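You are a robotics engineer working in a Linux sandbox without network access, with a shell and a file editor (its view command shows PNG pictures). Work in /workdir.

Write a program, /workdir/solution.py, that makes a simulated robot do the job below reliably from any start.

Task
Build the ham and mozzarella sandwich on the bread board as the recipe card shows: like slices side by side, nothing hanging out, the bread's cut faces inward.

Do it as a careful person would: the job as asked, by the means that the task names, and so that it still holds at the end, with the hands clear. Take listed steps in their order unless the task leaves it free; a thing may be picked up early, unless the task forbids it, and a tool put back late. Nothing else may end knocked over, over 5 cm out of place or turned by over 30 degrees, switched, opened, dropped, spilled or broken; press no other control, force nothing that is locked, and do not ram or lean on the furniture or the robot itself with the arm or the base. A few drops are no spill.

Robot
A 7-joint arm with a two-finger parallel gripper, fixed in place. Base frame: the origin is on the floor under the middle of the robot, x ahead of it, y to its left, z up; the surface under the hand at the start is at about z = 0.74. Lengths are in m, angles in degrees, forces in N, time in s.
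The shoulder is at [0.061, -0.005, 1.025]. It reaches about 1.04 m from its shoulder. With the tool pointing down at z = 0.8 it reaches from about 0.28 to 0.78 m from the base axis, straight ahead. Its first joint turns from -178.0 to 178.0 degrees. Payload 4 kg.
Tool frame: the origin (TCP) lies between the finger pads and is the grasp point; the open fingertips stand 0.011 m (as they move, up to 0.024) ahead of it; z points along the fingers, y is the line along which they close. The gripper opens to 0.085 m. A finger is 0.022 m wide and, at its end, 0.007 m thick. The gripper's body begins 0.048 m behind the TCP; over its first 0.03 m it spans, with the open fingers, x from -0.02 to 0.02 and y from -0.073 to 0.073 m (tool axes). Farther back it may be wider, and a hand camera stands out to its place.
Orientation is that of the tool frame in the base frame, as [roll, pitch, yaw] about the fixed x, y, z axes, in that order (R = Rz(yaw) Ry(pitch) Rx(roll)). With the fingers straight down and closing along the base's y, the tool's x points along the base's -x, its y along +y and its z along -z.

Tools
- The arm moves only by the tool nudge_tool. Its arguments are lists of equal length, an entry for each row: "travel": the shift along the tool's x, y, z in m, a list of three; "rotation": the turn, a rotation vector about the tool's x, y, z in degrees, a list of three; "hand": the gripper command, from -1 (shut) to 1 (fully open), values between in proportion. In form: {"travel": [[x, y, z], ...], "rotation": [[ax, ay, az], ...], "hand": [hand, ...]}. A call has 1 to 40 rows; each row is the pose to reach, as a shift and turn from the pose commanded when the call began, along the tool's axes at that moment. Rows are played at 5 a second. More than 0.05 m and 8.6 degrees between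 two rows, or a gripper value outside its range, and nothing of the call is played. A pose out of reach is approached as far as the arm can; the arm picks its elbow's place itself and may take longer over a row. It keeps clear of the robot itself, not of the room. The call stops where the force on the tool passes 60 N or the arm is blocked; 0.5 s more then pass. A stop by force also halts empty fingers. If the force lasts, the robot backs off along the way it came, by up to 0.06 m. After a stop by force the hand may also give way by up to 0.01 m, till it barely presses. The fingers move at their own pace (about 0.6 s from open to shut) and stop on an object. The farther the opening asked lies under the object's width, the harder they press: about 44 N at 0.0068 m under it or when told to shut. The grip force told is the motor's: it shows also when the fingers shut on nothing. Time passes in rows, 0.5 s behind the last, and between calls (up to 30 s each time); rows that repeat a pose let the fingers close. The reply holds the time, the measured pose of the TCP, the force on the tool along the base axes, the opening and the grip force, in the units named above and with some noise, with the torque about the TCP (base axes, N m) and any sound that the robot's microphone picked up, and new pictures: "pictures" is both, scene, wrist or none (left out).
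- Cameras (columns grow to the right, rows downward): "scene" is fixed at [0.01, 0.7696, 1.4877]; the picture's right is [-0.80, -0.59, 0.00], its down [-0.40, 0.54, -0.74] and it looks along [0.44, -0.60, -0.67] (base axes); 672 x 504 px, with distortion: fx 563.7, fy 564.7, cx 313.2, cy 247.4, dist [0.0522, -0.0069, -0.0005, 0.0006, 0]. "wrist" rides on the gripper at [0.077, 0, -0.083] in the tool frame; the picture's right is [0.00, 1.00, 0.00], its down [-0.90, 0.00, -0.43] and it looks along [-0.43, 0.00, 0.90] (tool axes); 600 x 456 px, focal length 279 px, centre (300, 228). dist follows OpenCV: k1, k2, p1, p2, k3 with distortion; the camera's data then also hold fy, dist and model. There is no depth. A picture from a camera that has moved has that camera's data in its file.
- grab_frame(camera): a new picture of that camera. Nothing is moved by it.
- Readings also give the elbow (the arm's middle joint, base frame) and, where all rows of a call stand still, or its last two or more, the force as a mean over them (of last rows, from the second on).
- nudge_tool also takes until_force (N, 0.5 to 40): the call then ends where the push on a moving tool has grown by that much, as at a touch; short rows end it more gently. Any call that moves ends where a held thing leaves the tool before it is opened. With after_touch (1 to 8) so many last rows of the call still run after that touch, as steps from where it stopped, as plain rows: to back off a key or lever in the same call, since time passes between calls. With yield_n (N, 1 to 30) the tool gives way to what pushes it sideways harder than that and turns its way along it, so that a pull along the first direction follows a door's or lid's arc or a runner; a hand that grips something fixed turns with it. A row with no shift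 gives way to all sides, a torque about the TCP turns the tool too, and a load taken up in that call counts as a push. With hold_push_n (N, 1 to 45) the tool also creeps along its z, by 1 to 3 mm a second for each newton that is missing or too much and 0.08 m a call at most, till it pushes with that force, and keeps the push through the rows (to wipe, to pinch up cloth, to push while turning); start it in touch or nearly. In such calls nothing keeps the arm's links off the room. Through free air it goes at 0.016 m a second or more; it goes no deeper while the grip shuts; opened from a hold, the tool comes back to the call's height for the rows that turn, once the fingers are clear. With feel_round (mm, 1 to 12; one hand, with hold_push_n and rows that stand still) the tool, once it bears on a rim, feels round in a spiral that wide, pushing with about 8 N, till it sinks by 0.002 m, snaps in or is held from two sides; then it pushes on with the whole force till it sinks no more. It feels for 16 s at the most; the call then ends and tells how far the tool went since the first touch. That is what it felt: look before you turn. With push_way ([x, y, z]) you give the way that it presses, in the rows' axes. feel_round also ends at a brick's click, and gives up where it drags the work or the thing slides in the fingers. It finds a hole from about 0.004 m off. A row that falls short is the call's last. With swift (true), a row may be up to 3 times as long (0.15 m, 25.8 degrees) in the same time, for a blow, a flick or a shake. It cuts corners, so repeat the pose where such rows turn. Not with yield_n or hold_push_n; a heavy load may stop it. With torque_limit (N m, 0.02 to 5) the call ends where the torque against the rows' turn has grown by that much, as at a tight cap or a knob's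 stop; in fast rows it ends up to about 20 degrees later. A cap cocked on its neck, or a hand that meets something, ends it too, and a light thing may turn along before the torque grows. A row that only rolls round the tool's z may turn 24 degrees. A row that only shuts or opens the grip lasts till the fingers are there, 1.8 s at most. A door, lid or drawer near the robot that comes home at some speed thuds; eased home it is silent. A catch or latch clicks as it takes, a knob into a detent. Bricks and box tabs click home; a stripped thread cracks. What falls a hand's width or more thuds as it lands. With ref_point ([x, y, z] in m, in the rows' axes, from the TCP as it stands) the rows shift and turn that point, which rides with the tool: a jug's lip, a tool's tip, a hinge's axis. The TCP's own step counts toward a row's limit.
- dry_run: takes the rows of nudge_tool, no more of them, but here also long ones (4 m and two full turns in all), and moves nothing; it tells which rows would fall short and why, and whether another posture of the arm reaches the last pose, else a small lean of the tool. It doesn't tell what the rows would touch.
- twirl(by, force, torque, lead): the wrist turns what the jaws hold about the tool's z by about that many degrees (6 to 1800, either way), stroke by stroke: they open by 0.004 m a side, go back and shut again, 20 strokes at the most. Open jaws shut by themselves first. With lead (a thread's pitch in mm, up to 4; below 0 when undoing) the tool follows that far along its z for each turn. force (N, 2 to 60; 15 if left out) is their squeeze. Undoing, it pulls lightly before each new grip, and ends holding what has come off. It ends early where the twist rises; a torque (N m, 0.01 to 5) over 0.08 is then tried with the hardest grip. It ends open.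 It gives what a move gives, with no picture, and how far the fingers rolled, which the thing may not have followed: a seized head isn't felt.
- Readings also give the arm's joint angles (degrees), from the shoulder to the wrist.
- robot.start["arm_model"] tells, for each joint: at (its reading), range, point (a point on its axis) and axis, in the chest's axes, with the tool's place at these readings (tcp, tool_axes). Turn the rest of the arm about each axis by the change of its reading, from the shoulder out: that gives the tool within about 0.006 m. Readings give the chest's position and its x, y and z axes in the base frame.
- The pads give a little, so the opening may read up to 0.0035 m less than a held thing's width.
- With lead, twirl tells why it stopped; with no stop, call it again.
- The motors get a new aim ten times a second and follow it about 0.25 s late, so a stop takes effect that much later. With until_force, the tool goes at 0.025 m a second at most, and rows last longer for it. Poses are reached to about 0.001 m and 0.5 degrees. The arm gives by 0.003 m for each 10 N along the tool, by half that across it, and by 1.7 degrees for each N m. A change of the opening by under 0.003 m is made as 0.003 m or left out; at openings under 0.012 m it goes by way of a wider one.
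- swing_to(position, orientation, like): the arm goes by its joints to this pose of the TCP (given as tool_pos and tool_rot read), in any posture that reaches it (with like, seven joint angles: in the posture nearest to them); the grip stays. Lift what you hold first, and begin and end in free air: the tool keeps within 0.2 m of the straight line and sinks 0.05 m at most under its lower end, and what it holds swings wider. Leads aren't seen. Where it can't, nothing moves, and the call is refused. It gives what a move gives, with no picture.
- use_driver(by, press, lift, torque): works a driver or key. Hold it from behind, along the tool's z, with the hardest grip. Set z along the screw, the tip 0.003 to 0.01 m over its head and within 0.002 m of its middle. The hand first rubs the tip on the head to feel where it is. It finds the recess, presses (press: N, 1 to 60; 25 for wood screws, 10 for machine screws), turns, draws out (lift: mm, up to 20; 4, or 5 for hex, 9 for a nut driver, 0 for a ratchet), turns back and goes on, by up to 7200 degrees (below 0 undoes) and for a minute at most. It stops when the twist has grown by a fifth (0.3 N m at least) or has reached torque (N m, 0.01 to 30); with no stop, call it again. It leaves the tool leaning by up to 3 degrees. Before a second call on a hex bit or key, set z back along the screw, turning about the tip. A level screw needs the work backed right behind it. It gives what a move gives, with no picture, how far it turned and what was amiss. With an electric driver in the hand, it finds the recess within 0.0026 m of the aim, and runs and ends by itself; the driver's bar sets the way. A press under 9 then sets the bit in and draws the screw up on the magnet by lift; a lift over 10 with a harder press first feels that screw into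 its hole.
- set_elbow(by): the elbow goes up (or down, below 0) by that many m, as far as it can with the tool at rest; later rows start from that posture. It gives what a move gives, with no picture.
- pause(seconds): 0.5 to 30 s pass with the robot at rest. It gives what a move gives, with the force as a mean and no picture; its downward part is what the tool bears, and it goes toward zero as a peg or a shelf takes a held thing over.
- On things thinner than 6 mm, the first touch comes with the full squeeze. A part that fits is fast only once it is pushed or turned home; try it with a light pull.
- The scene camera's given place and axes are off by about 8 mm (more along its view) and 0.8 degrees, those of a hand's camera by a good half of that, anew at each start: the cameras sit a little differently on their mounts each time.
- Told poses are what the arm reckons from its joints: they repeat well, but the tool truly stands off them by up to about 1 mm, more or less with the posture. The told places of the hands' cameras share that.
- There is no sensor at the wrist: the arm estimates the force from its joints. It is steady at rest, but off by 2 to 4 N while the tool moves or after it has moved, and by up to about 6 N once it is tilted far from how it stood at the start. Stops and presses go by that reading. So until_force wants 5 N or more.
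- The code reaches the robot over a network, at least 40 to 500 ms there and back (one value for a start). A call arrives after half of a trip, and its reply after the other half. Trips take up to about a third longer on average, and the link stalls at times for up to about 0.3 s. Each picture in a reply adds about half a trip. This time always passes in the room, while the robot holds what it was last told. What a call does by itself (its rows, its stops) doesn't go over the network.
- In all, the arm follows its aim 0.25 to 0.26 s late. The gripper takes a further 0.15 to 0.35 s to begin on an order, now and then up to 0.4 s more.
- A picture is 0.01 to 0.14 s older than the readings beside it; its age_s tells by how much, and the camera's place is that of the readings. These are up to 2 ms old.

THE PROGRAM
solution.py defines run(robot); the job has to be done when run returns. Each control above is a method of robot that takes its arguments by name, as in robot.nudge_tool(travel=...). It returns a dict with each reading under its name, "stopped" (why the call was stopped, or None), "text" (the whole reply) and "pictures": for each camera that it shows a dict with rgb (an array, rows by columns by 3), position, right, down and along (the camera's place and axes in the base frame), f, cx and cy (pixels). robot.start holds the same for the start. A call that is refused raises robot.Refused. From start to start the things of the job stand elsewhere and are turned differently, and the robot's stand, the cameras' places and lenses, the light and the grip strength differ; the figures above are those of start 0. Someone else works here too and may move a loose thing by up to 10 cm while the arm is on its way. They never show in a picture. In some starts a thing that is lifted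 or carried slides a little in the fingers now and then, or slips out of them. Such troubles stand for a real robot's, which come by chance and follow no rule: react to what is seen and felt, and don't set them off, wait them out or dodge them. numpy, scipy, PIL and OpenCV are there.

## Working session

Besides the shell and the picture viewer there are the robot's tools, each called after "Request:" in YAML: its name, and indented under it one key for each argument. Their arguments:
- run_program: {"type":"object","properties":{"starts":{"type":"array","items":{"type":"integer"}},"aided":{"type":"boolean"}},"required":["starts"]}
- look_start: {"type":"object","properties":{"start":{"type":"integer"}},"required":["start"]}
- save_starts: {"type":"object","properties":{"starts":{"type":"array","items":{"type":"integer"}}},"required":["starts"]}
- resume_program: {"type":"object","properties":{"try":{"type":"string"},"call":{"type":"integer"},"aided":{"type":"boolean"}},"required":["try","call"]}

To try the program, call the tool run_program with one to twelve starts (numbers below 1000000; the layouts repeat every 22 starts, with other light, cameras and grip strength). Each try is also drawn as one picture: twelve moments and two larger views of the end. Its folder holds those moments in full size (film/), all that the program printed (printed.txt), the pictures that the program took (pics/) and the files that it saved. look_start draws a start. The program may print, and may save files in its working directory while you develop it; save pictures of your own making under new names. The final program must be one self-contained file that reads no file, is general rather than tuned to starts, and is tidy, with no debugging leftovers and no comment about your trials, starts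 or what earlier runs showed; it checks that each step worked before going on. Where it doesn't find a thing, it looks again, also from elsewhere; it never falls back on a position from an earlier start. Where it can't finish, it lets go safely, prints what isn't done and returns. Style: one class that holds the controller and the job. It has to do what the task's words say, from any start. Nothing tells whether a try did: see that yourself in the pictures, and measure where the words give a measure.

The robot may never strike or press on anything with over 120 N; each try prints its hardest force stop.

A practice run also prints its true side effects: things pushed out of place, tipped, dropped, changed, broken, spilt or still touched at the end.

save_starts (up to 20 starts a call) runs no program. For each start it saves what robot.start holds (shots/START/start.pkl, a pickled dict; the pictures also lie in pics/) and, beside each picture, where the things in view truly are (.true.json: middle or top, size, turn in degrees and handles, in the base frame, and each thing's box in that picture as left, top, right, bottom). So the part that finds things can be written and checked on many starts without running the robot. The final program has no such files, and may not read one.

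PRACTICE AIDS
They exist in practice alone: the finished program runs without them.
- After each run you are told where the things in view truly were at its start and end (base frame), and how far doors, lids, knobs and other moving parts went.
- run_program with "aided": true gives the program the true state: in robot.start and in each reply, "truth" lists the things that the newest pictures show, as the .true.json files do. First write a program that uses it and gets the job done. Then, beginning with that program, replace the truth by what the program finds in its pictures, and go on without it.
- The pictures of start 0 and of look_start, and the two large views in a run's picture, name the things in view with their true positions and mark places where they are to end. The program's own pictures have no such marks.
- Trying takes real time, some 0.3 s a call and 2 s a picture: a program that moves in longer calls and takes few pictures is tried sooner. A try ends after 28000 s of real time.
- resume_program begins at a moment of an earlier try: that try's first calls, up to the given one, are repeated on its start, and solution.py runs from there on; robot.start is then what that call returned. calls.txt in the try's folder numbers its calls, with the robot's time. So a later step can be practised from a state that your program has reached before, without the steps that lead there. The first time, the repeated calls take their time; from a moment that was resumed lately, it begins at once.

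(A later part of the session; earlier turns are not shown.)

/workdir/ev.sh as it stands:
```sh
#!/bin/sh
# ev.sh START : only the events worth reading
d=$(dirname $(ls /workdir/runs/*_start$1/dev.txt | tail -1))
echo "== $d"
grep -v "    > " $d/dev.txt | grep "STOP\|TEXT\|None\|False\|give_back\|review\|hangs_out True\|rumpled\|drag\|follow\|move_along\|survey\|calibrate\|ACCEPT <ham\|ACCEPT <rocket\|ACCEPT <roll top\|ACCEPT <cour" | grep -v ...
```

```bash
cd /workdir; sed -n 421,900p src/sol.py
```

```text
    def view(self, spot, height, turn=0, tilt=0):
        """A picture of a spot with the fingertips that high over the table."""
        heading = self.azimuth(spot) + turn
        grip = Grip(spot - 0.025 * self.way(heading), heading, tilt, 0)
        z = max(self.table + height, self.level() + 0.075 if self.laid and self.near_stack(spot) else 0)
        if self.opening < OPEN:
            self.hand(OPEN)
        self.move(grip if tilt else self.stance(grip, z, 26) or grip._replace(tilt=26), z)
        return self.snap()

    def survey(self, wanted, turn=90):
        """Sweeps the table for the wanted things; keeps the places that more than one view agrees on."""
        seen = {name: [] for name in wanted}
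        azimuths = np.arange(-39, 60, 13)
        for azimuth in azimuths if self.azimuth(self.pose()[0]) < 10 else azimuths[::-1]:
            spot = SHOULDER[:2] + (0.56 if turn else 0.5) * self.way(azimuth)
            picture = self.view(spot, 0.28, turn, 25)
            for name in wanted:
                for thing in self.scan(picture, name, spot, 0.36):
                    same = [group for group in seen[name] if np.linalg.norm(group[0].xy - thing.xy) < 0.03]
                    if same:
                        same[0].append(thing)
                    else:
                        seen[name].append([thing])
        for name in wanted:
            groups = sorted(seen[name], key=lambda group: -sum(thing.fit for thing in group))
            self.spots[name] += [np.mean([thing.xy for thing in group], 0) for group in groups if len(group) > 1]

    def locate(self, name):
        """Finds a thing where it was last seen, or else anywhere; returns it and the picture that shows it."""
        spots = self.spots[name]
        views = ((0.26, 0, 25), (0.26, 90, 25)) if name == BOARD else ((0.09, 0), (0.15, 70))
        for turn in (None, 90, 0, -90):
            if turn is not None:
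                self.survey([name], turn)
            while spots:
                for view in views:
                    picture = self.view(spots[0], *view)
                    found = self.scan(picture, name, spots[0], 0.13)
                    clear = any(thing.fit > 0.8 and self.on_stack(thing.xy) for thing in found)
                    if name in SHEETS and self.on_stack(spots[0]) and not clear and self.lies_rumpled(picture):
                        return self.seat(), picture
                    if found:
                        thing = min(found, key=lambda thing: np.linalg.norm(thing.xy - spots[0]))
                        spots[0] = thing.xy
                        return thing, picture
                spots.pop(0)
        raise RuntimeError(f'no {name} is to be found')

    def calibrate(self):
        """Learns how the hand camera sits on its mount, from views of the small slices from all sides."""
        marks = [(name, xy) for name in (TOMATO, MOZZARELLA, HAM, ROCKET) for xy in self.spots[name][:2]]
        middle, base = np.median([xy for _, xy in marks], 0), self.table + PLATTER_FLOOR
        seen = []
        for view in ((0.28, 90, 25), (0.18, 100), (0.18, 10), (0.18, -80), (0.12, -20)):
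            picture = self.view(middle, *view)
            for index, (name, xy) in enumerate(marks):
                for piece in self.search(picture, name, xy, 0.02, base)[:1]:
                    z = base + np.mean(LOOKS[name].slices, 0)[0]
                    seen.append((picture, index, z, self.project(picture, np.r_[piece.xy, z])))

        def misses(values):
            places = values[6:].reshape(-1, 2)
            return np.concatenate([self.project(picture, np.r_[places[index], z], values[:6]) - pixel
                                   for picture, index, z, pixel in seen] + [values[:6] / 0.025])

        start = np.r_[self.mount, np.ravel([xy for _, xy in marks])]
        result = least_squares(misses, start, loss='soft_l1', f_scale=0.4, x_scale=0.001)
        if len(seen) < 12 or np.median(np.abs(result.fun)) > 1:
            return False
        self.mount = result.x[:6]
        return True

    def find_board(self):
        """Finds the board; until the roll lies on it, plans the roll along its middle, within reach."""
        self.board, _ = self.locate(BOARD)
        if not self.laid:
            ends = self.put(np.array([[0.06, 0], [-0.06, 0]]), self.board.xy, self.board.yaw)
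            excess = np.clip(np.linalg.norm(ends - SHOULDER[:2], axis=1).max() - 0.7, 0, 0.045)
            xy = self.board.xy - excess * self.way(self.azimuth(self.board.xy))
            self.roll = self.board._replace(name=BOTTOM, xy=xy)

    def prepare(self):
        """Looks over the table, feels its height on the board and calibrates the camera."""
        home = self.attitude(90, 0).as_euler('xyz', degrees=True).tolist()
        self.reply = self.robot.swing_to(position=[0.52, 0, 1.04], orientation=home, like=[0, 25, 0, 85, 0, 70, 90])
        for turn in (90, 0, -90):
            missing = [name for name in LOOKS if not self.spots[name]]
            if missing:
                self.survey(missing, turn)
        missing = [name for name in LOOKS if not self.spots[name]]
        if missing:
            raise RuntimeError(f'no {" and no ".join(missing)} is to be found')
        self.find_board()
        grip = Grip(self.roll.xy, self.azimuth(self.roll.xy), 0, 0)
        self.move(grip, self.table + BOARD_HEIGHT + 0.03)
        self.table = self.touch(grip, self.table + BOARD_HEIGHT) - BOARD_HEIGHT
        self.rise(0.08, 0.04)
        if not self.calibrate():
            for name in (TOMATO, MOZZARELLA, HAM, ROCKET):
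                self.spots[name].clear()
            self.survey([TOMATO, MOZZARELLA, HAM, ROCKET])
            if not self.calibrate():
                raise RuntimeError('the hand camera cannot be calibrated')
        self.find_board()

    # Handling the pieces

    def seat(self):
        """Where the next piece of the recipe is to lie; the second of two like slices goes beside the first."""
        name, offset = RECIPE[len(self.laid)]
        if self.laid and self.laid[-1].name == name and self.local(self.laid[-1].xy, self.roll)[0] > 0:
            offset = -offset
        return Sighting(name, self.roll.xy + offset * self.way(self.roll.yaw), self.roll.yaw, self.level())

    def near_stack(self, xy):
        return np.linalg.norm(xy - self.roll.xy) < 0.17

    def headroom(self, xy):
        """The height at which a piece or the fingertips pass over everything near that place."""
        return max(self.table + 0.037, self.level() + 0.018 if self.near_stack(xy) else 0)

    def laying_grip(self, grip, seat):
        """The grip as it is when its piece lies on the seat. Both hams have their pinched edge the same way, so
        that the fingers let go of the second one over the smooth edge of the first."""
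        if seat.name != HAM:
            return grip._replace(xy=seat.xy, heading=self.nearest(seat.yaw, self.azimuth(seat.xy)))
        return grip._replace(xy=seat.xy + HAM_PINCH * self.way(seat.yaw),
                             heading=self.nearest(seat.yaw + 90 * grip.side, self.azimuth(seat.xy), 360))

    def grips(self, piece):
        """The grips on a piece that the wrist can turn to, both here and at its seat."""
        look, azimuth = LOOKS[piece.name], self.azimuth(piece.xy)
        if piece.name == HAM:
            # A pinch on the stack's long side would tip the stack.
            yaw = self.nearest(piece.yaw, self.roll.yaw, 90) if self.on_stack(piece.xy) else piece.yaw
            options = [Grip(piece.xy + side * HAM_PINCH * self.way(heading - 90), heading, 0, side)
                       for heading in (yaw + 90, yaw - 90) for side in (1, -1)]
        elif look.length > look.width or self.on_stack(piece.xy):
            yaw = piece.yaw if look.length > look.width else self.roll.yaw
            options = [Grip(piece.xy, yaw + turn, 0, 0) for turn in (0, 180)]
        else:
            options = [Grip(piece.xy, azimuth + turn, 0, 0) for turn in range(-90, 90, 15)]
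        return [grip for grip in options
                if all(abs(self.nearest(pose.heading - self.azimuth(pose.xy), 0, 360)) < WRIST_TURN
                       for pose in (grip, self.laying_grip(grip, self.seat())))]

    def footprints(self, grip, handling):
        """Points on the floor that the two fingers sweep as they close."""
        across = np.linspace(handling.narrow / 2, handling.wide / 2 + 0.009, 12)
        points = np.dstack(np.meshgrid(np.linspace(-FINGER - 0.003, FINGER + 0.002, 14), np.r_[across, -across]))
        return self.put(points, grip.xy, grip.heading)

    def choose_grip(self, piece, picture):
        """The grip with the most room for the fingers and the least tilt; None if the piece lies too far out."""
        handling, clutter = HANDLING[piece.name], self.clutter(picture, piece)

        def cost(grip):
            tried = sum(np.linalg.norm(grip.xy - other.xy) < 0.005
                        and abs(self.nearest(grip.heading - other.heading, 0)) < 20 for other in self.failed)
            return (self.sample(picture, clutter, self.footprints(grip, handling), piece.base).mean() + 0.1 * tried
                    + grip.tilt / 300 + abs(self.nearest(grip.heading - self.azimuth(grip.xy), 0, 360)) / 3000)

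        reached = [self.stance(grip, piece.base + handling.tips, handling.tilt) for grip in self.grips(piece)]
        return min(filter(None, reached), key=cost, default=None)

    def lower_around(self, piece, grip):
        """Sets the open fingers down at a piece; returns the grip and the height of what the piece lies on, or
        None if the piece has moved or something is in the way."""
        handling = HANDLING[piece.name]
        hover = max(self.headroom(grip.xy), piece.base + handling.height + 0.008)
        self.opening = handling.wide
        self.move(grip, hover, within=0.001)
        picture = self.snap()
        again = self.trace(picture, piece)
        if again and np.linalg.norm(again.xy - piece.xy) < 0.004:
            grip = grip._replace(xy=grip.xy + again.xy - piece.xy)
        elif piece.name != ROCKET or not self.stands(picture, piece):
            return None
        if piece.name == BOTTOM or self.on_stack(piece.xy):
            floor = piece.base + max(self.descend(grip, piece.base + handling.tips + 0.002) - 0.001, 0)
        else:
            floor = self.touch(grip, piece.base)
        if floor > piece.base + 0.002 + handling.height / 3:
            self.failed.append(grip)
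            self.move(grip, hover, step=0.015)
            return None
        return grip, floor

    def close_on(self, piece, grip, floor):
        """Takes hold of the piece between the fingers; tells whether they feel it."""
        handling = HANDLING[piece.name]
        narrow = handling.narrow - handling.notch * bool(self.failed)
        if piece.name == HAM:
            self.rise(-0.0025)
            self.hand(0)
            return self.feels(HAM)
        if piece.name == ROCKET:
            # One smooth stroke along the floor arches the leaf, and it holds itself between the pads.
            self.play([(self.over(grip, floor - 0.0003, narrow), self.attitude(grip.heading, grip.tilt), narrow)] * 2)
            return True
        growth = (self.tip(narrow) - self.tip(handling.wide)) * math.cos(math.radians(grip.tilt))
        self.move(grip, floor + handling.tips + growth, within=0.0007)
        if piece.name == COURGETTE:
            # It dents easily, so the jaws first only centre it.
            self.hand(handling.narrow + 0.001)
        for opening in narrow - handling.notch * np.arange(12):
            # The jaws make no small steps, so a tighter grip starts from a wider opening.
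            if self.opening < opening + 0.004:
                self.hand(opening + 0.007)
            self.hand(opening)
            if self.squeeze() > 0.45:
                return True
        return False

    def feels(self, name):
        if name == HAM:
            return self.reply['gripper_width'] > 0.0012
        return name == ROCKET or self.reply['grasp_force'] > 0.6 or self.squeeze() > 0.25

    def in_hand(self, picture, name, grip, z):
        """How far ahead of the fingertips, which are at height z, the held piece's middle is; None if it is not
        held as it should be."""
        handling = HANDLING[name]
        tcp, rotation = self.pose()
        tips = (tcp + rotation.apply([0, 0, self.tip(self.opening)]))[:2]
        if not self.feels(name):
            return None
        if name in (HAM, MOZZARELLA):
            return 0
        if name == ROCKET:
            strip = np.dstack(np.meshgrid(np.linspace(-0.024, -0.004, 11), np.linspace(-0.004, 0.004, 5)))
            return 0 if self.share(picture, name, self.put(strip, tips, grip.heading), z + 0.008) > 0.5 else None
        guess = Sighting(name, tips, grip.heading, z - handling.tips, 0.9 if name in (BOTTOM, TOP) else 0.98)
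        for ahead in (0, 0.008, -0.008, 0.016, -0.016):
            piece = self.trace(picture, guess._replace(xy=tips + ahead * self.way(grip.heading)))
            if piece:
                slid = self.local(piece.xy, guess)[0]
                return slid if abs(slid) > 0.0035 else 0
        return None

    def set_down(self, name, grip, floor):
        """Lays the held piece on a surface so that the grip is at its place, lets go and lifts the hand."""
        handling = HANDLING[name]
        if name == HAM:
            self.drape(grip, floor)
        else:
            self.move(grip, max(self.headroom(grip.xy), floor + 0.018) + handling.tips, step=0.03, within=0.0007)
            self.move(grip, floor + handling.tips + (0.002 if name == ROCKET else 0.0008), step=0.005, within=0.002)
            self.hand(handling.wide)
        self.holding = None
        self.rise(0.04)

    def drape(self, grip, floor):
        """Lowers the hanging ham while moving toward its pinched edge, so that it unrolls flat."""
        way, rotation = grip.side * self.way(grip.heading - 90), self.attitude(grip.heading, grip.tilt)
        end = grip.xy - 0.0075 * way

        def row(along, height, opening=0.0):
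            return self.over(grip._replace(xy=end + along * way), floor + height, opening), rotation, opening

        self.move(grip._replace(xy=end - 0.042 * way), floor + HAM_FLAP + 0.005, step=0.03, within=0.0007)
        self.play([row(-0.042 * left, 0.008 + 0.046 * left) for left in np.linspace(1, 0, 11)])
        self.play([row(0, 0.0045)])
        self.play([row(opening / 3, 0.0045, opening) for opening in np.repeat([0.014, 0.028], 3)])
        self.hand(0.028)

    def stands(self, picture, thing):
        """Whether a thing is still where it was."""
        again = self.trace(picture, thing)
        if thing.name == BOARD or again and thing.name not in SHEETS:
            return bool(again) and np.linalg.norm(again.xy - thing.xy) < 0.005
        inside = self.put(self.outline(LOOKS[thing.name])[0] * 0.5, thing.xy, thing.yaw)
        return self.share(picture, thing.name, inside, thing.base + HANDLING[thing.name].height) > 0.7

    def lies_rumpled(self, picture):
        """Whether a sheet that shows no clear outline still covers its seat without hanging out."""
        return self.stands(picture, self.seat()) and not self.hangs_out(picture, self.seat())

    def hangs_out(self, picture, piece):
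        """Whether the piece's colour shows well beyond the roll."""
        shape, outward = self.outline(LOOKS[BOTTOM])
        beyond = self.put(shape + outward * 0.016, self.roll.xy, self.roll.yaw)
        return self.share(picture, piece.name, beyond, piece.base) > 0.03

    def bare(self, picture):
        """The part of the roll's place where the board shows."""
        shape = self.outline(LOOKS[BOTTOM])[0]
        inside = self.put(np.vstack([shape * 0.4, shape * 0.8]), self.roll.xy, self.roll.yaw)
        return self.share(picture, BOARD, inside, self.level())

    def stack_stands(self, picture):
        return self.stands(picture, self.laid[-1]) if self.laid else self.bare(picture) > 0.7

    def carry(self, piece, grip, floor):
        """Carries the held piece to beside its seat, checks hand and stack from there, and lays it."""
        name, seat = piece.name, self.seat()
        goal = self.laying_grip(grip, seat)
        lift = HAM_FLAP if name == HAM else HANDLING[name].tips
        self.holding, self.lost_at = (name, grip, floor), None
        watched = self.laid[-1].xy if name == HAM else self.roll.xy
        stops = self.put(np.array([[-0.03, 0.08], [-0.03, -0.08]]), watched, goal.heading)
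        beside = min((goal._replace(xy=xy) for xy in stops),
                     key=lambda stop: np.linalg.norm(stop.xy - SHOULDER[:2]) + 0.2 * np.linalg.norm(stop.xy - grip.xy))
        low, high = self.headroom(grip.xy) + lift, self.headroom(seat.xy) + lift
        self.move(grip, low, step=0.015)
        if self.in_hand(self.snap(), name, grip, low) is None:
            self.failed.append(grip)
            self.give_back()
            return
        if not self.near_stack(grip.xy):
            gate = goal._replace(xy=self.roll.xy + 0.17 * self.way(self.bearing(grip.xy - self.roll.xy)))
            self.move(gate, low, step=0.03)
            self.move(gate, high, step=0.015)
        self.move(beside, high, step=0.03, within=0.001)
        picture = self.snap()
        ahead = self.in_hand(picture, name, beside, high)
        if ahead is None:
            if self.lost_at is not None:
                self.spots[name].insert(0, self.lost_at)
            self.give_back()
        elif not self.reviewed and not self.stack_stands(picture):
            self.give_back()
            self.review()
        else:
            self.set_down(name, goal._replace(xy=goal.xy - ahead * self.way(goal.heading)), seat.base)
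            self.spots[name][0] = seat.xy
            self.layings[len(self.laid)] += 1
            self.failed, self.reviewed = [], False
            if not self.stands(self.view(seat.xy, 0.09), self.board):
                self.spots[name][0] = self.follow_board(seat).xy

    def give_back(self):
        """Sets what is still held down where it was taken from; opens the hand if it is empty."""
        name, grip, floor = self.holding
        lift = HAM_FLAP if name == HAM else HANDLING[name].tips
        if self.feels(name):
            self.move(grip, max(self.headroom(self.pose()[0][:2]), self.headroom(grip.xy)) + lift, step=0.03)
            self.set_down(name, grip, floor)
        self.holding = None
        self.hand(OPEN)

    def drag(self, piece):
        """Presses lightly on a piece that lies too far out or hemmed in and draws it to free room within reach."""
        handling, azimuth = HANDLING[piece.name], self.azimuth(piece.xy)
        top = piece.base + handling.height
        grip = self.stance(Grip(piece.xy + 0.01 * self.way(azimuth), azimuth, 10, 0), top, 50)
        if not grip:
            raise RuntimeError(f'the {piece.name} lies out of reach')
        picture = self.view(piece.xy - 0.03 * self.way(azimuth), 0.16)
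        again = self.trace(picture, piece)
        if not again and piece.name not in SHEETS or again and np.linalg.norm(again.xy - piece.xy) > 0.008:
            return
        clutter, (shape, outward) = self.clutter(picture, piece), self.outline(LOOKS[piece.name])
        aslant = self.nearest(azimuth - piece.yaw, 0) if piece.name == COURGETTE else 0

        def cost(option):
            shift, turn = option
            later = Grip(piece.xy + shift, self.nearest(piece.yaw + turn, azimuth), handling.tilt * 0.75, 0)
            border = np.array([self.put(shape + outward * 0.007, piece.xy + shift * part, piece.yaw + turn * part)
                               for part in (0.5, 0.75, 1, 1)])
            blocked = sum(self.sample(picture, clutter, points, piece.base).sum() * weight
                          for points, weight in ((border, 0.006), (self.footprints(later, handling), 0.002)))
            excess = self.overreach(self.over(later, piece.base, 0), self.attitude(later.heading, later.tilt))
            return blocked + 15 * max(excess + 0.006, 0) + np.linalg.norm(shift) + abs(turn) / 1000

        shift, turn = min(((distance * self.way(veer), np.clip(aslant, -most, most)) for most in (0, 10, 20)
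                           for distance in np.arange(0.02, 0.12, 0.01) for veer in range(0, 360, 12)), key=cost)
        goal = grip._replace(xy=piece.xy + shift + 0.01 * self.way(azimuth + turn), heading=azimuth + turn)
        self.opening = 0.018
        self.move(grip, max(self.headroom(grip.xy), top + 0.012))
        top = self.touch(grip, top)
        self.rise(-0.0015)
        if piece.name in SHEETS:
            self.play(self.path(self.over(goal, top, self.opening), goal.heading, goal.tilt, 0.004), hold_push_n=4)
        else:
            self.move(goal, top - 0.0005, step=0.006)
        self.rise(0.03)
        self.spots[piece.name][0], self.failed = piece.xy + shift, []

    # The job

    def seated(self, piece):
        """Whether a piece lies on its seat; a little more is allowed each time it has been laid anew."""
        handling, seat = HANDLING[piece.name], self.seat()
        slack = 1 + 0.4 * max(self.layings[len(self.laid)] - 1, 0)
        return (np.linalg.norm(piece.xy - seat.xy) < handling.off * slack
                and abs(self.nearest(piece.yaw - seat.yaw, 0)) <= handling.askew * slack)

    def accept(self, piece, picture):
        """Counts a piece as laid; its like, if it has been pushed off its own seat, is to be laid again."""
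        self.spots[piece.name].pop(0)
        if self.laid and self.laid[-1].name == piece.name and piece.name != HAM and not self.stack_stands(picture):
            self.spots[piece.name].insert(0, self.laid.pop().xy)
        self.laid.append(piece)
        self.failed = []
        if piece.name == BOTTOM:
            self.roll = piece._replace(yaw=self.nearest(piece.yaw, self.roll.yaw))

    def move_along(self, before, after, piece):
        """Notes that the stack has moved as a thing did; returns where that leaves a piece on it."""
        turn = self.nearest(after.yaw - before.yaw, 0)
        piece, self.roll, *self.laid = (
            part._replace(xy=self.put(part.xy - before.xy, after.xy, turn), yaw=part.yaw + turn)
            for part in [piece, self.roll] + self.laid)
        return piece

    def follow_board(self, piece):
        """Finds the board again and notes how it has moved; returns where that leaves a piece on it."""
        before, (self.board, _) = self.board, self.locate(BOARD)
        if np.linalg.norm(self.board.xy - before.xy) < 0.004:
            return piece
        return self.move_along(before, self.board, piece)

    def review(self):
        """Finds board and stack again after they have been moved, and takes off the list what is no longer laid."""
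        self.reviewed = True
        if not self.laid:
            self.find_board()
            return
        self.follow_board(self.roll)
        while self.laid:
            last, picture = self.laid[-1], self.view(self.roll.xy, 0.13)
            if self.stack_stands(picture):
                return
            moved = self.bare(picture) > 0.15 and self.search(picture, last.name, last.xy, 0.11, last.base)
            if moved:
                self.move_along(last, min(moved, key=lambda piece: np.linalg.norm(piece.xy - last.xy)), last)
                return
            self.spots[last.name].insert(0, self.laid.pop().xy)

    def advance(self):
        """Looks for the recipe's next piece and brings it one step nearer to lying on its seat."""
        name = RECIPE[len(self.laid)][0]
        piece, picture = self.locate(name)
        if self.seated(piece):
            self.accept(piece, picture)
            return
        self.tries[len(self.laid)] += 1
        if self.tries[len(self.laid)] > TRIES:
            raise RuntimeError(f'the {name} will not come to lie on its seat')
        grip = self.choose_grip(piece, picture)
        if not grip or len(self.failed) >= 2 + 2 * (name == HAM) and not self.on_stack(piece.xy):
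            self.drag(piece)
            return
        lowered = self.lower_around(piece, grip)
        if lowered and self.close_on(piece, *lowered):
            self.carry(piece, *lowered)
        elif lowered:
            self.failed.append(grip)
            self.hand(HANDLING[name].wide)
            self.rise(0.04)

    def withdraw(self):
        """Lets go of what is held and lifts the hand clear."""
        try:
            if self.holding:
                self.give_back()
            self.hand(min(self.opening + 0.02, OPEN))
            self.rise(0.06)
            spot = SHOULDER[:2] + 0.45 * self.way(self.azimuth(self.pose()[0]))
            self.move(Grip(spot, self.azimuth(spot), 0, 0), self.table + 0.26)
        except (RuntimeError, self.robot.Refused) as trouble:
            print(f'The hand could not be withdrawn: {trouble}.')

    def run(self):
        try:
            self.prepare()
            while len(self.laid) < len(RECIPE):
                self.advance()
            picture = self.view(self.roll.xy, 0.13)
            untidy = {piece.name for piece in self.laid if piece.name in SHEETS and self.hangs_out(picture, piece)}
            print(f'Not done: {" and ".join(untidy)} hanging out.' if untidy else 'The sandwich is built.')
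        except (RuntimeError, self.robot.Refused) as trouble:
            print(f'Stopped: {trouble}. Not laid: {", ".join(name for name, _ in RECIPE[len(self.laid):])}.')
        self.withdraw()


def run(robot):
    SandwichMaker(robot).run()
```

Request:
run_program:
  starts: [17,18,19,20,21,6,13,15]
  aided: true

```text
start 17: the program ran to its end; ended at 550 s after 384 calls; force stops 0; side effects: none; picture: runs/035_start17/film.png
truly, at the start (base frame, m): roll bottom middle [0.469, 0.55, 0.753], turned -100.0 degrees; courgette slice middle [0.636, 0.521, 0.747], turned -100.0 degrees; tomato slice middle [0.455, -0.013, 0.748], turned -42.0 degrees; tomato slice middle [0.451, -0.121, 0.748], turned 8.0 degrees; mozzarella slice middle [0.527, -0.016, 0.749]; mozzarella slice middle [0.523, -0.124, 0.749]; ham slice middle [0.605, -0.02, 0.745], its own corners [[0.579, 0.014, 0.745], [0.576, -0.05, 0.745], [0.632, -0.053, 0.745], [0.634, 0.012, 0.745]], 100% lying open; ham slice middle [0.601, -0.127, 0.745], its own corners [[0.574, -0.094, 0.745], [0.572, -0.158, 0.745], [0.626, -0.16, 0.745], [0.63, -0.096, 0.745]], 100% lying open; rocket leaf middle [0.675, -0.022, 0.745], its own corners [[0.663, 0.002, 0.745], [0.661, -0.046, 0.745], [0.687, -0.048, 0.745], [0.689, 0.002, 0.745]], 100% lying open; rocket leaf middle [0.67, -0.13, 0.745], its own corners [[0.658, -0.105, 0.746], [0.657, -0.154, 0.746], [0.682, -0.155, 0.746], [0.685, -0.106, 0.746]], 100% lying open; roll top middle [0.552, 0.536, 0.756], turned -100.0 degrees; bread board middle [0.515, 0.231, 0.748], turned 171.0 degrees; blue platter middle [0.566, -0.072, 0.745], turned -92.0 degrees
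truly, at the end (base frame, m): roll bottom middle [0.514, 0.23, 0.765], turned 171.0 degrees; courgette slice middle [0.514, 0.231, 0.778], turned 171.0 degrees; tomato slice middle [0.484, 0.235, 0.785], turned -35.0 degrees; tomato slice middle [0.542, 0.226, 0.785], turned 16.0 degrees; ham slice middle [0.546, 0.226, 0.798], its own corners [[0.581, 0.249, 0.795], [0.519, 0.257, 0.797], [0.513, 0.204, 0.795], [0.573, 0.194, 0.794]], 100% lying open; ham slice middle [0.483, 0.235, 0.797], its own corners [[0.447, 0.213, 0.794], [0.509, 0.204, 0.794], [0.517, 0.257, 0.794], [0.457, 0.266, 0.793]], 100% lying open; roll top middle [0.515, 0.231, 0.815], turned 171.0 degrees; bread board middle [0.515, 0.231, 0.748], turned 171.0 degrees; blue platter middle [0.566, -0.072, 0.745], turned -92.0 degrees; blue platter middle [0.572, 0.532, 0.745], turned -100.0 degrees
The sandwich is built.

start 18: the program ran to its end; ended at 746 s after 522 calls; force stops 0; side effects: none; picture: runs/035_start18/film.png
truly, at the start (base frame, m): roll bottom middle [0.465, 0.509, 0.753], turned -88.0 degrees; courgette slice middle [0.635, 0.516, 0.747], turned -88.0 degrees; tomato slice middle [0.436, -0.033, 0.748], turned -36.0 degrees; tomato slice middle [0.443, -0.14, 0.748], turned 14.0 degrees; mozzarella slice middle [0.507, -0.028, 0.749]; mozzarella slice middle [0.515, -0.136, 0.749]; ham slice middle [0.585, -0.023, 0.745], its own corners [[0.556, 0.007, 0.745], [0.56, -0.056, 0.745], [0.615, -0.053, 0.745], [0.611, 0.012, 0.745]], 100% lying open; ham slice middle [0.592, -0.13, 0.745], its own corners [[0.562, -0.1, 0.745], [0.567, -0.164, 0.745], [0.622, -0.16, 0.745], [0.618, -0.096, 0.745]], 100% lying open; rocket leaf middle [0.655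, -0.018, 0.745], its own corners [[0.641, 0.005, 0.745], [0.644, -0.043, 0.745], [0.67, -0.042, 0.745], [0.667, 0.008, 0.745]], 100% lying open; rocket leaf middle [0.662, -0.126, 0.745], its own corners [[0.647, -0.102, 0.746], [0.651, -0.151, 0.746], [0.676, -0.149, 0.746], [0.674, -0.1, 0.746]], 100% lying open; roll top middle [0.55, 0.513, 0.756], turned -88.0 degrees; bread board middle [0.554, 0.214, 0.748], turned 178.0 degrees; blue platter middle [0.552, -0.079, 0.745], turned -86.0 degrees
truly, at the end (base frame, m): roll bottom middle [0.553, 0.215, 0.765], turned 178.0 degrees; courgette slice middle [0.552, 0.215, 0.778], turned 177.0 degrees; ham slice middle [0.584, 0.211, 0.798], its own corners [[0.551, 0.185, 0.796], [0.614, 0.183, 0.795], [0.616, 0.236, 0.793], [0.554, 0.24, 0.794]], 100% lying open; ham slice middle [0.518, 0.216, 0.798], its own corners [[0.552, 0.241, 0.796], [0.489, 0.246, 0.793], [0.485, 0.192, 0.793], [0.547, 0.186, 0.794]], 100% lying open; roll top middle [0.555, 0.214, 0.815], turned 177.0 degrees; bread board middle [0.554, 0.214, 0.748], turned 178.0 degrees; blue platter middle [0.552, -0.092, 0.745], turned -87.0 degrees; blue platter middle [0.57, 0.514, 0.745], turned -88.0 degrees
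The sandwich is built.

start 19: the program ran to its end; ended at 775 s after 509 calls; force stops 0; side effects: none; picture: runs/035_start19/film.png
truly, at the start (base frame, m): roll bottom middle [0.491, 0.585, 0.753], turned -98.0 degrees; courgette slice middle [0.659, 0.56, 0.747], turned -98.0 degrees; tomato slice middle [0.519, -0.017, 0.748], turned -37.0 degrees; tomato slice middle [0.525, -0.125, 0.748], turned 13.0 degrees; mozzarella slice middle [0.591, -0.012, 0.749]; mozzarella slice middle [0.598, -0.12, 0.749]; ham slice middle [0.669, -0.008, 0.745], its own corners [[0.639, 0.022, 0.745], [0.643, -0.042, 0.745], [0.698, -0.039, 0.745], [0.695, 0.026, 0.745]], 100% lying open; ham slice middle [0.675, -0.116, 0.745], its own corners [[0.645, -0.085, 0.745], [0.649, -0.149, 0.745], [0.704, -0.146, 0.745], [0.701, -0.082, 0.745]], 100% lying open; rocket leaf middle [0.739, -0.004, 0.745], its own corners [[0.724, 0.019, 0.745], [0.727, -0.029, 0.745], [0.753, -0.028, 0.745], [0.75, 0.021, 0.745]], 100% lying open; rocket leaf middle [0.745, -0.112, 0.745], its own corners [[0.73, -0.088, 0.746], [0.733, -0.137, 0.746], [0.759, -0.135, 0.746], [0.757, -0.086, 0.746]], 100% lying open; roll top middle [0.575, 0.572, 0.756], turned -98.0 degrees; bread board middle [0.555, 0.245, 0.748], turned -84.0 degrees; blue platter middle [0.635, -0.064, 0.745], turned -87.0 degrees
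truly, at the end (base frame, m): roll bottom middle [0.561, 0.247, 0.765], turned -82.0 degrees; ham slice middle [0.558, 0.282, 0.798], its own corners [[0.526, 0.308, 0.794], [0.538, 0.246, 0.796], [0.591, 0.256, 0.796], [0.579, 0.317, 0.792]], 100% lying open; rocket leaf middle [0.555, 0.284, 0.81], its own corners [[0.559, 0.259, 0.817], [0.572, 0.302, 0.804], [0.552, 0.309, 0.8], [0.539, 0.263, 0.813]], 100% lying open; rocket leaf middle [0.548, 0.257, 0.805], its own corners [[0.573, 0.268, 0.803], [0.538, 0.235, 0.794], [0.526, 0.245, 0.812], [0.557, 0.281, 0.813]], 85% lying open; bread board middle [0.561, 0.249, 0.748], turned -82.0 degrees; blue platter middle [0.635, -0.064, 0.745], turned -87.0 degrees
Stopped: no rocket leaf is to be found. Not laid: rocket leaf, roll top.

start 20: the program ran to its end; ended at 620 s after 368 calls; force stops 0; side effects: none; picture: runs/035_start20/film.png
truly, at the start (base frame, m): roll bottom middle [0.505, 0.512, 0.753], turned -98.0 degrees; courgette slice middle [0.673, 0.49, 0.747], turned -98.0 degrees; tomato slice middle [0.509, -0.005, 0.748], turned -47.0 degrees; tomato slice middle [0.496, -0.112, 0.748], turned 3.0 degrees; mozzarella slice middle [0.581, -0.014, 0.749]; mozzarella slice middle [0.568, -0.121, 0.749]; ham slice middle [0.658, -0.023, 0.745], its own corners [[0.634, 0.012, 0.745], [0.627, -0.052, 0.745], [0.682, -0.059, 0.745], [0.69, 0.005, 0.745]], 100% lying open; ham slice middle [0.645, -0.131, 0.745], its own corners [[0.621, -0.095, 0.745], [0.614, -0.159, 0.745], [0.668, -0.165, 0.745], [0.676, -0.102, 0.745]], 100% lying open; rocket leaf middle [0.727, -0.032, 0.745], its own corners [[0.718, -0.006, 0.745], [0.712, -0.055, 0.745], [0.737, -0.058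, 0.745], [0.743, -0.009, 0.745]], 100% lying open; rocket leaf middle [0.714, -0.139, 0.745], its own corners [[0.704, -0.113, 0.746], [0.698, -0.162, 0.746], [0.724, -0.165, 0.746], [0.73, -0.116, 0.746]], 100% lying open; roll top middle [0.589, 0.501, 0.756], turned -98.0 degrees; bread board middle [0.549, 0.195, 0.748], turned 4.0 degrees; blue platter middle [0.615, -0.072, 0.745], turned -97.0 degrees
truly, at the end (base frame, m): roll bottom middle [0.55, 0.194, 0.765], turned -176.0 degrees; courgette slice middle [0.549, 0.194, 0.778], turned -176.0 degrees; ham slice middle [0.514, 0.191, 0.798], its own corners [[0.485, 0.162, 0.794], [0.546, 0.167, 0.794], [0.544, 0.22, 0.796], [0.481, 0.217, 0.792]], 100% lying open; ham slice middle [0.581, 0.197, 0.797], its own corners [[0.611, 0.225, 0.793], [0.55, 0.224, 0.794], [0.551, 0.17, 0.796], [0.613, 0.171, 0.794]], 100% lying open; roll top middle [0.55, 0.194, 0.815], turned -177.0 degrees; bread board middle [0.549, 0.195, 0.748], turned 4.0 degrees; blue platter middle [0.615, -0.072, 0.745], turned -97.0 degrees; blue platter middle [0.609, 0.498, 0.745], turned -98.0 degrees
The sandwich is built.

start 21: the program ran to its end; ended at 467 s after 346 calls; force stops 0; side effects: none; picture: runs/035_start21/film.png
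truly, at the start (base frame, m): roll bottom middle [0.398, 0.498, 0.753], turned -78.0 degrees; courgette slice middle [0.564, 0.533, 0.747], turned -78.0 degrees; tomato slice middle [0.418, -0.028, 0.748], turned -56.0 degrees; tomato slice middle [0.388, -0.132, 0.748], turned -6.0 degrees; mozzarella slice middle [0.487, -0.047, 0.749]; mozzarella slice middle [0.458, -0.151, 0.749]; ham slice middle [0.562, -0.069, 0.745], its own corners [[0.544, -0.03, 0.745], [0.527, -0.092, 0.745], [0.58, -0.107, 0.745], [0.598, -0.045, 0.745]], 100% lying open; ham slice middle [0.533, -0.172, 0.745], its own corners [[0.515, -0.133, 0.745], [0.498, -0.196, 0.745], [0.55, -0.21, 0.745], [0.569, -0.149, 0.745]], 100% lying open; rocket leaf middle [0.629, -0.088, 0.745], its own corners [[0.624, -0.061, 0.745], [0.611, -0.107, 0.745], [0.635, -0.115, 0.745], [0.649, -0.067, 0.745]], 100% lying open; rocket leaf middle [0.6, -0.191, 0.745], its own corners [[0.594, -0.164, 0.746], [0.581, -0.211, 0.746], [0.606, -0.218, 0.746], [0.62, -0.171, 0.746]], 100% lying open; roll top middle [0.481, 0.515, 0.756], turned -78.0 degrees; bread board middle [0.526, 0.216, 0.748], turned 20.0 degrees; blue platter middle [0.512, -0.11, 0.745], turned -106.0 degrees; recipe card middle [0.829, 0.191, 0.873], turned -84.0 degrees
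truly, at the end (base frame, m): roll bottom middle [0.526, 0.215, 0.765], turned -161.0 degrees; courgette slice middle [0.528, 0.214, 0.778], turned -161.0 degrees; tomato slice middle [0.498, 0.205, 0.785], turned 35.0 degrees; ham slice middle [0.556, 0.222, 0.797], its own corners [[0.537, 0.185, 0.796], [0.594, 0.208, 0.793], [0.576, 0.258, 0.793], [0.517, 0.237, 0.796]], 100% lying open; ham slice middle [0.491, 0.203, 0.798], its own corners [[0.513, 0.24, 0.796], [0.454, 0.219, 0.791], [0.471, 0.168, 0.794], [0.531, 0.187, 0.797]], 100% lying open; roll top middle [0.528, 0.214, 0.815], turned -161.0 degrees; bread board middle [0.526, 0.216, 0.748], turned 20.0 degrees; recipe card middle [0.829, 0.191, 0.873], turned -84.0 degrees; blue platter middle [0.512, -0.11, 0.745], turned -106.0 degrees; blue platter middle [0.501, 0.519, 0.745], turned -78.0 degrees
The sandwich is built.

start 6: the program ran to its end; ended at 548 s after 414 calls; force stops 0; side effects: none; picture: runs/035_start6/film.png
truly, at the start (base frame, m): roll bottom middle [0.523, 0.554, 0.753], turned -98.0 degrees; courgette slice middle [0.692, 0.53, 0.747], turned -98.0 degrees; tomato slice middle [0.468, -0.014, 0.748], turned -35.0 degrees; tomato slice middle [0.477, -0.122, 0.748], turned 15.0 degrees; mozzarella slice middle [0.54, -0.008, 0.749]; mozzarella slice middle [0.549, -0.116, 0.749]; ham slice middle [0.617, -0.002, 0.745], its own corners [[0.587, 0.028, 0.745], [0.593, -0.036, 0.745], [0.648, -0.032, 0.745], [0.643, 0.033, 0.745]], 100% lying open; ham slice middle [0.626, -0.11, 0.745], its own corners [[0.595, -0.079, 0.745], [0.602, -0.144, 0.745], [0.656, -0.139, 0.745], [0.652, -0.075, 0.745]], 100% lying open; rocket leaf middle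 [0.687, 0.004, 0.745], its own corners [[0.672, 0.027, 0.745], [0.676, -0.022, 0.745], [0.702, -0.02, 0.745], [0.698, 0.03, 0.745]], 100% lying open; rocket leaf middle [0.696, -0.104, 0.745], its own corners [[0.681, -0.08, 0.746], [0.685, -0.129, 0.746], [0.711, -0.127, 0.746], [0.707, -0.078, 0.746]], 100% lying open; roll top middle [0.607, 0.542, 0.756], turned -98.0 degrees; bread board middle [0.617, 0.224, 0.748], turned 165.0 degrees; blue platter middle [0.585, -0.059, 0.745], turned -85.0 degrees
truly, at the end (base frame, m): roll bottom middle [0.618, 0.224, 0.765], turned 165.0 degrees; courgette slice middle [0.618, 0.223, 0.778], turned 164.0 degrees; tomato slice middle [0.591, 0.231, 0.785], turned -33.0 degrees; tomato slice middle [0.647, 0.216, 0.785], turned 0.0 degrees; ham slice middle [0.653, 0.216, 0.798], its own corners [[0.69, 0.233, 0.792], [0.631, 0.25, 0.796], [0.616, 0.198, 0.796], [0.676, 0.18, 0.794]], 100% lying open; ham slice middle [0.589, 0.233, 0.797], its own corners [[0.627, 0.25, 0.795], [0.567, 0.267, 0.793], [0.553, 0.216, 0.793], [0.611, 0.197, 0.796]], 100% lying open; roll top middle [0.621, 0.223, 0.815], turned 165.0 degrees; bread board middle [0.617, 0.224, 0.748], turned 165.0 degrees; blue platter middle [0.585, -0.059, 0.745], turned -85.0 degrees
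The sandwich is built.

start 13: the program ran to its end; ended at 511 s after 349 calls; force stops 0; side effects: none; picture: runs/035_start13/film.png
truly, at the start (base frame, m): roll bottom middle [0.409, 0.464, 0.753], turned -92.0 degrees; courgette slice middle [0.579, 0.457, 0.747], turned -92.0 degrees; tomato slice middle [0.398, -0.086, 0.748], turned -47.0 degrees; tomato slice middle [0.386, -0.193, 0.748], turned 3.0 degrees; mozzarella slice middle [0.47, -0.094, 0.749]; mozzarella slice middle [0.458, -0.201, 0.749]; ham slice middle [0.547, -0.103, 0.745], its own corners [[0.523, -0.068, 0.745], [0.516, -0.131, 0.745], [0.571, -0.138, 0.745], [0.579, -0.074, 0.745]], 100% lying open; ham slice middle [0.535, -0.21, 0.745], its own corners [[0.51, -0.175, 0.745], [0.504, -0.239, 0.745], [0.558, -0.245, 0.745], [0.566, -0.181, 0.745]], 100% lying open; rocket leaf middle [0.616, -0.111, 0.745], its own corners [[0.606, -0.085, 0.745], [0.601, -0.134, 0.745], [0.627, -0.137, 0.745], [0.632, -0.088, 0.745]], 100% lying open; rocket leaf middle [0.604, -0.218, 0.745], its own corners [[0.594, -0.192, 0.746], [0.589, -0.241, 0.746], [0.614, -0.244, 0.746], [0.62, -0.195, 0.746]], 100% lying open; roll top middle [0.494, 0.46, 0.756], turned -92.0 degrees; bread board middle [0.509, 0.17, 0.748], turned 159.0 degrees; blue platter middle [0.504, -0.152, 0.745], turned -97.0 degrees; recipe card middle [0.818, 0.142, 0.873], turned -97.0 degrees
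truly, at the end (base frame, m): roll bottom middle [0.509, 0.171, 0.765], turned 159.0 degrees; courgette slice middle [0.508, 0.171, 0.778], turned 159.0 degrees; tomato slice middle [0.483, 0.181, 0.785], turned -52.0 degrees; tomato slice middle [0.537, 0.161, 0.785], turned 14.0 degrees; mozzarella slice middle [0.48, 0.183, 0.794]; mozzarella slice middle [0.537, 0.162, 0.794]; ham slice middle [0.477, 0.184, 0.798], its own corners [[0.439, 0.17, 0.793], [0.497, 0.147, 0.796], [0.517, 0.199, 0.797], [0.458, 0.219, 0.792]], 100% lying open; ham slice middle [0.544, 0.159, 0.798], its own corners [[0.505, 0.145, 0.796], [0.563, 0.122, 0.792], [0.583, 0.172, 0.793], [0.525, 0.196, 0.796]], 100% lying open; roll top middle [0.508, 0.172, 0.815], turned 159.0 degrees; bread board middle [0.509, 0.17, 0.748], turned 159.0 degrees; recipe card middle [0.818, 0.142, 0.873], turned -97.0 degrees; blue platter middle [0.514, 0.46, 0.745], turned -92.0 degrees; blue platter middle [0.504, -0.152, 0.745], turned -97.0 degrees
The sandwich is built.

start 15: the program ran to its end; ended at 519 s after 350 calls; force stops 0; side effects: deli tomato broken; picture: runs/035_start15/film.png
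truly, at the start (base frame, m): roll bottom middle [0.474, 0.444, 0.753], turned -86.0 degrees; courgette slice middle [0.644, 0.455, 0.747], turned -86.0 degrees; tomato slice middle [0.452, -0.162, 0.748], turned -36.0 degrees; tomato slice middle [0.46, -0.27, 0.748], turned 14.0 degrees; mozzarella slice middle [0.524, -0.156, 0.749]; mozzarella slice middle [0.533, -0.264, 0.749]; ham slice middle [0.602, -0.151, 0.745], its own corners [[0.572, -0.121, 0.745], [0.577, -0.185, 0.745], [0.632, -0.181, 0.745], [0.627, -0.116, 0.745]], 100% lying open; ham slice middle [0.61, -0.258, 0.745], its own corners [[0.579, -0.228, 0.745], [0.585, -0.292, 0.745], [0.64, -0.288, 0.745], [0.635, -0.224, 0.745]], 100% lying open; rocket leaf middle [0.671, -0.145, 0.745], its own corners [[0.657, -0.122, 0.745], [0.661, -0.171, 0.745], [0.686, -0.169, 0.745], [0.683, -0.12, 0.745]], 100% lying open; rocket leaf middle [0.68, -0.253, 0.745], its own corners [[0.665, -0.229, 0.746], [0.669, -0.278, 0.746], [0.694, -0.276, 0.746], [0.691, -0.227, 0.746]], 100% lying open; roll top middle [0.559, 0.45, 0.756], turned -86.0 degrees; bread board middle [0.523, 0.117, 0.748], turned -173.0 degrees; blue platter middle [0.569, -0.207, 0.745], turned -86.0 degrees
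truly, at the end (base frame, m): roll bottom middle [0.522, 0.118, 0.765], turned -173.0 degrees; courgette slice middle [0.521, 0.118, 0.778], turned -173.0 degrees; ham slice middle [0.555, 0.123, 0.798], its own corners [[0.583, 0.152, 0.793], [0.522, 0.148, 0.796], [0.526, 0.093, 0.796], [0.588, 0.099, 0.792]], 97% lying open; ham slice middle [0.487, 0.114, 0.798], its own corners [[0.516, 0.144, 0.794], [0.454, 0.138, 0.793], [0.459, 0.084, 0.794], [0.522, 0.09, 0.794]], 100% lying open; roll top middle [0.521, 0.119, 0.815], turned -173.0 degrees; bread board middle [0.523, 0.117, 0.748], turned -173.0 degrees; blue platter middle [0.569, -0.207, 0.745], turned -86.0 degrees; recipe card middle [0.886, 0.224, 0.873], turned -95.0 degrees; blue platter middle [0.579, 0.451, 0.745], turned -86.0 degrees
The sandwich is built.
```

```bash
cd /workdir; ./ev.sh 19; ./ev.sh 15; ./ev.sh 18; cat lg.sh
```

```text
== /workdir/runs/035_start19
 77.5 calibrate True [ -1.1 4.5 -10.4] [ .1 -.03 .07] table .7400184427617134
 162.7 ACC courgette fit 1.00 true-[-1.6 -.7] yaw -0 z .778 tilt 0
 360.7 ACC ham fit .85 true-[2.8 .6] yaw -3 z .798 op 1.0
 399.4 ACC ham fit .82 true-[-2.7 -.3] yaw -2 z .799 op 1.0
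 440.0 stands False w .0853 g .1 F .8
 440.0 lies_rumpled False w .0853 g .1 F .8
 443.3 stands False w .0853 g .0 F -1.1
 443.3 lies_rumpled False w .0853 g .0 F -1.1
 484.6 stands False w .0848 g .1 F .9
 484.6 lies_rumpled False w .0848 g .1 F .9
 487.6 stands False w .0447 g .1 F .7
 487.6 lower_around None w .0447 g .1 F .7
 495.4 stands False w .0447 g .1 F .6
 495.4 lower_around None w .0447 g .1 F .6
 500.3 stands False w .0848 g .1 F 1.2
 500.3 lies_rumpled False w .0848 g .1 F 1.2
 503.7 stands False w .0848 g .1 F .3
 503.7 lies_rumpled False w .0848 g .1 F .3
 525.4 survey 90 {'rocket leaf': '([.5343 .2547])'}
 531.8 stands False w .0848 g .1 F .0
 531.8 lies_rumpled False w .0848 g .1 F .0
 536.0 stands False w .0848 g .1 F .1
 536.0 lies_rumpled False w .0848 g .1 F .1
 557.3 survey 0 {'rocket leaf': '([.5331 .2491])'}
 562.5 stands False w .0848 g .0 F .1
 562.5 lies_rumpled False w .0848 g .0 F .1
 566.0 stands False w .0848 g .1 F .4
 566.0 lies_rumpled False w .0848 g .1 F .4
 589.5 survey -90 {'rocket leaf': '([.4788 .1616])'}
 610.1 STOP move<carry<advance 3: left the tool [.4784, .1639, .8099] [-.8, 1.9, -.8] .0141 .1
 611.6 in_hand None w .0141 g .1 z .8175 true-[-.9 7.5] yaw -0 z .753 op .87
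 611.6 give_back > ()
 636.0 STOP descend<touch<lower_around 15: the force on the tool changed by as much as was ask [.4733, .1576, .7777] [-2.6, .7, 1.
 637.2 STOP descend<touch<lower_around 3: the force on the tool changed by as much as was aske [.4746, .1586, .7774] [-3.3, .7, 3.
 638.5 STOP descend<touch<lower_around 3: the force on the tool changed by as much as was aske [.4763, .1588, .7775] [-2.1, .9, 3.
 640.4 lower_around None w .0441 g .0 F -1.5
 648.9 drag > (<rocket leaf [.4722 .1594] yaw 102 base .7440 fit .94 | true-[2. 1.8] yaw -1 z .753 op .91>)
 658.0 STOP descend<touch<drag 15: the force on the tool changed by as much as was ask [.478, .1621, .7828] [-2.3, 2.0, -.3] .0181
 659.2 STOP descend<touch<drag 3: the force on the tool changed by as much as was aske [.4779, .162, .7828] [-2.5, .3, -.1] .0181 
 660.4 STOP descend<touch<drag 3: the force on the tool changed by as much as was aske [.4777, .162, .7827] [-4.0, -.6, -.1] .0181
 697.5 stands False w .0848 g .2 F -1.2
 697.5 follow_board > (<rocket leaf [.5507 .2763] yaw 96 base .7995 fit .00 | true-[ 7.2 -5.1] yaw -23 z .810 op 1.0>)
 699.6 move_along > (<bread board [.555 .2455] yaw 96 base .7400 fit 1.00 | true-[ 2.9 -6.3] yaw 2 z .748 tilt 0>, <bread board [.
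 701.6 ACC rocket leaf fit .83 true-[4.4 1.1] yaw -25 z .810 op 1.0
 723.7 survey 90 {'rocket leaf': '()'}
 745.6 survey 0 {'rocket leaf': '()'}
 767.8 survey -90 {'rocket leaf': '()'}
== /workdir/runs/035_start15
 81.1 calibrate True [-1.8 3.5 -3. ] [ .23 .17 -.46] table .7398184427617133
 168.3 ACC courgette fit 1.00 true-[ 0. -.2] yaw 0 z .778 tilt 0
 217.8 STOP hand<close_on<advance 4: left the tool [.4509, -.1615, .7664] [-1.0, .5, .6] .0451 .4
 360.4 ACC ham fit .94 true-[3.4 .8] yaw -3 z .798 op 1.0
 403.7 ACC ham fit .92 true-[-2.2 -.2] yaw -1 z .799 op 1.0
 439.8 ACC rocket leaf fit 1.00 true-[ 1.2 -1.1] yaw 4 z .805 op 1.0
 474.4 ACC rocket leaf fit 1.00 true-[ .8 -.4] yaw 4 z .806 op 1.0
 512.7 ACC roll top fit .95 true-[.2 .8] yaw 0 z .815 tilt 0
== /workdir/runs/035_start18
 76.8 calibrate True [ 1.5 -3.8 -0. ] [ .2 -.09 .1 ] table .7398184427617133
 160.9 ACC courgette fit 1.00 true-[-.7 .5] yaw -0 z .778 tilt 0
 176.5 STOP hand<close_on<advance 4: left the tool [.4376, -.033, .7668] [.4, 1.5, 1.1] .0455 2.1
 347.2 ACC ham fit .97 true-[-1.6 -2.1] yaw 2 z .798 op 1.0
 389.0 lies_rumpled True w .0851 g .2 F -1.0
 389.0 ACC ham fit .00 true-[-4.7 -.2] yaw -3 z .799 op 1.0
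 412.0 in_hand None w .014 g .1 z .8173 true-[-1.5 1.4] yaw 7 z .815 op .46
 412.0 give_back > ()
 445.9 in_hand None w .0131 g .0 z .8173 true-[ 47.2 -86.4] yaw 12 z .748 op 1.0
 445.9 give_back > ()
 494.4 ACC rocket leaf fit .99 true-[-.7 -0. ] yaw 3 z .805 op 1.0
 510.3 in_hand None w .0131 g .1 z .8173 true-[2.1 2.6] yaw 5 z .748 op .96
 510.3 give_back > ()
 533.8 STOP move<carry<advance 3: left the tool [.5604, .0442, .8087] [2.1, -.4, -1.1] .012 .0
 535.3 in_hand None w .012 g .0 z .8173 true-[.8 .9] yaw 5 z .748 op 1.0
 535.3 give_back > ()
 549.1 drag > (<rocket leaf [.5595 .0444] yaw 4 base .7438 fit 1.00 | true-[1.6 1.5] yaw 2 z .748 op 1.0>)
 580.5 in_hand None w .014 g .2 z .7768 true-[2.4 .7] yaw -3 z .748 op .98
 580.5 give_back > ()
 608.6 in_hand None w .0115 g .0 z .8173 true-[ 38.4 -87.9] yaw 0 z .750 op 1.0
 608.6 give_back > ()
 635.8 in_hand None w .0115 g .1 z .8173 true-[-.2 .2] yaw 0 z .744 op 1.0
 635.8 give_back > ()
 648.8 drag > (<rocket leaf [.5529 .0621] yaw 3 base .7438 fit 1.00 | true-[-.8 .9] yaw -1 z .744 op 1.0>)
 700.8 ACC rocket leaf fit 1.00 true-[-1.7 -.1] yaw 2 z .806 op 1.0
 739.3 ACC roll top fit .84 true-[ 1.3 -.4] yaw -0 z .815 tilt 1
#!/bin/sh
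# lg.sh START [from_t] [to_t] [pattern to drop]
d=$(dirname $(ls /workdir/runs/*_start$1/dev.txt | tail -1))
awk -v a=${2:-0} -v b=${3:-99999} '$1>=a && $1<=b' $d/dev.txt | grep -v "${V:-    > }" | grep -v "${4:-  pic\|touch\|stands True\|choose_grip <\|set_down}" | sed 's/, pic)//; s/ slice//g; s/stopped in row//; s/; the commanded pose is//; s/lies_open/op/g; s/the held thing //; s/\([^0-9]\)0\.\([0-9]\)/\1.\2/g; s/  */ /g' | cut -c1-${W:-170}
```

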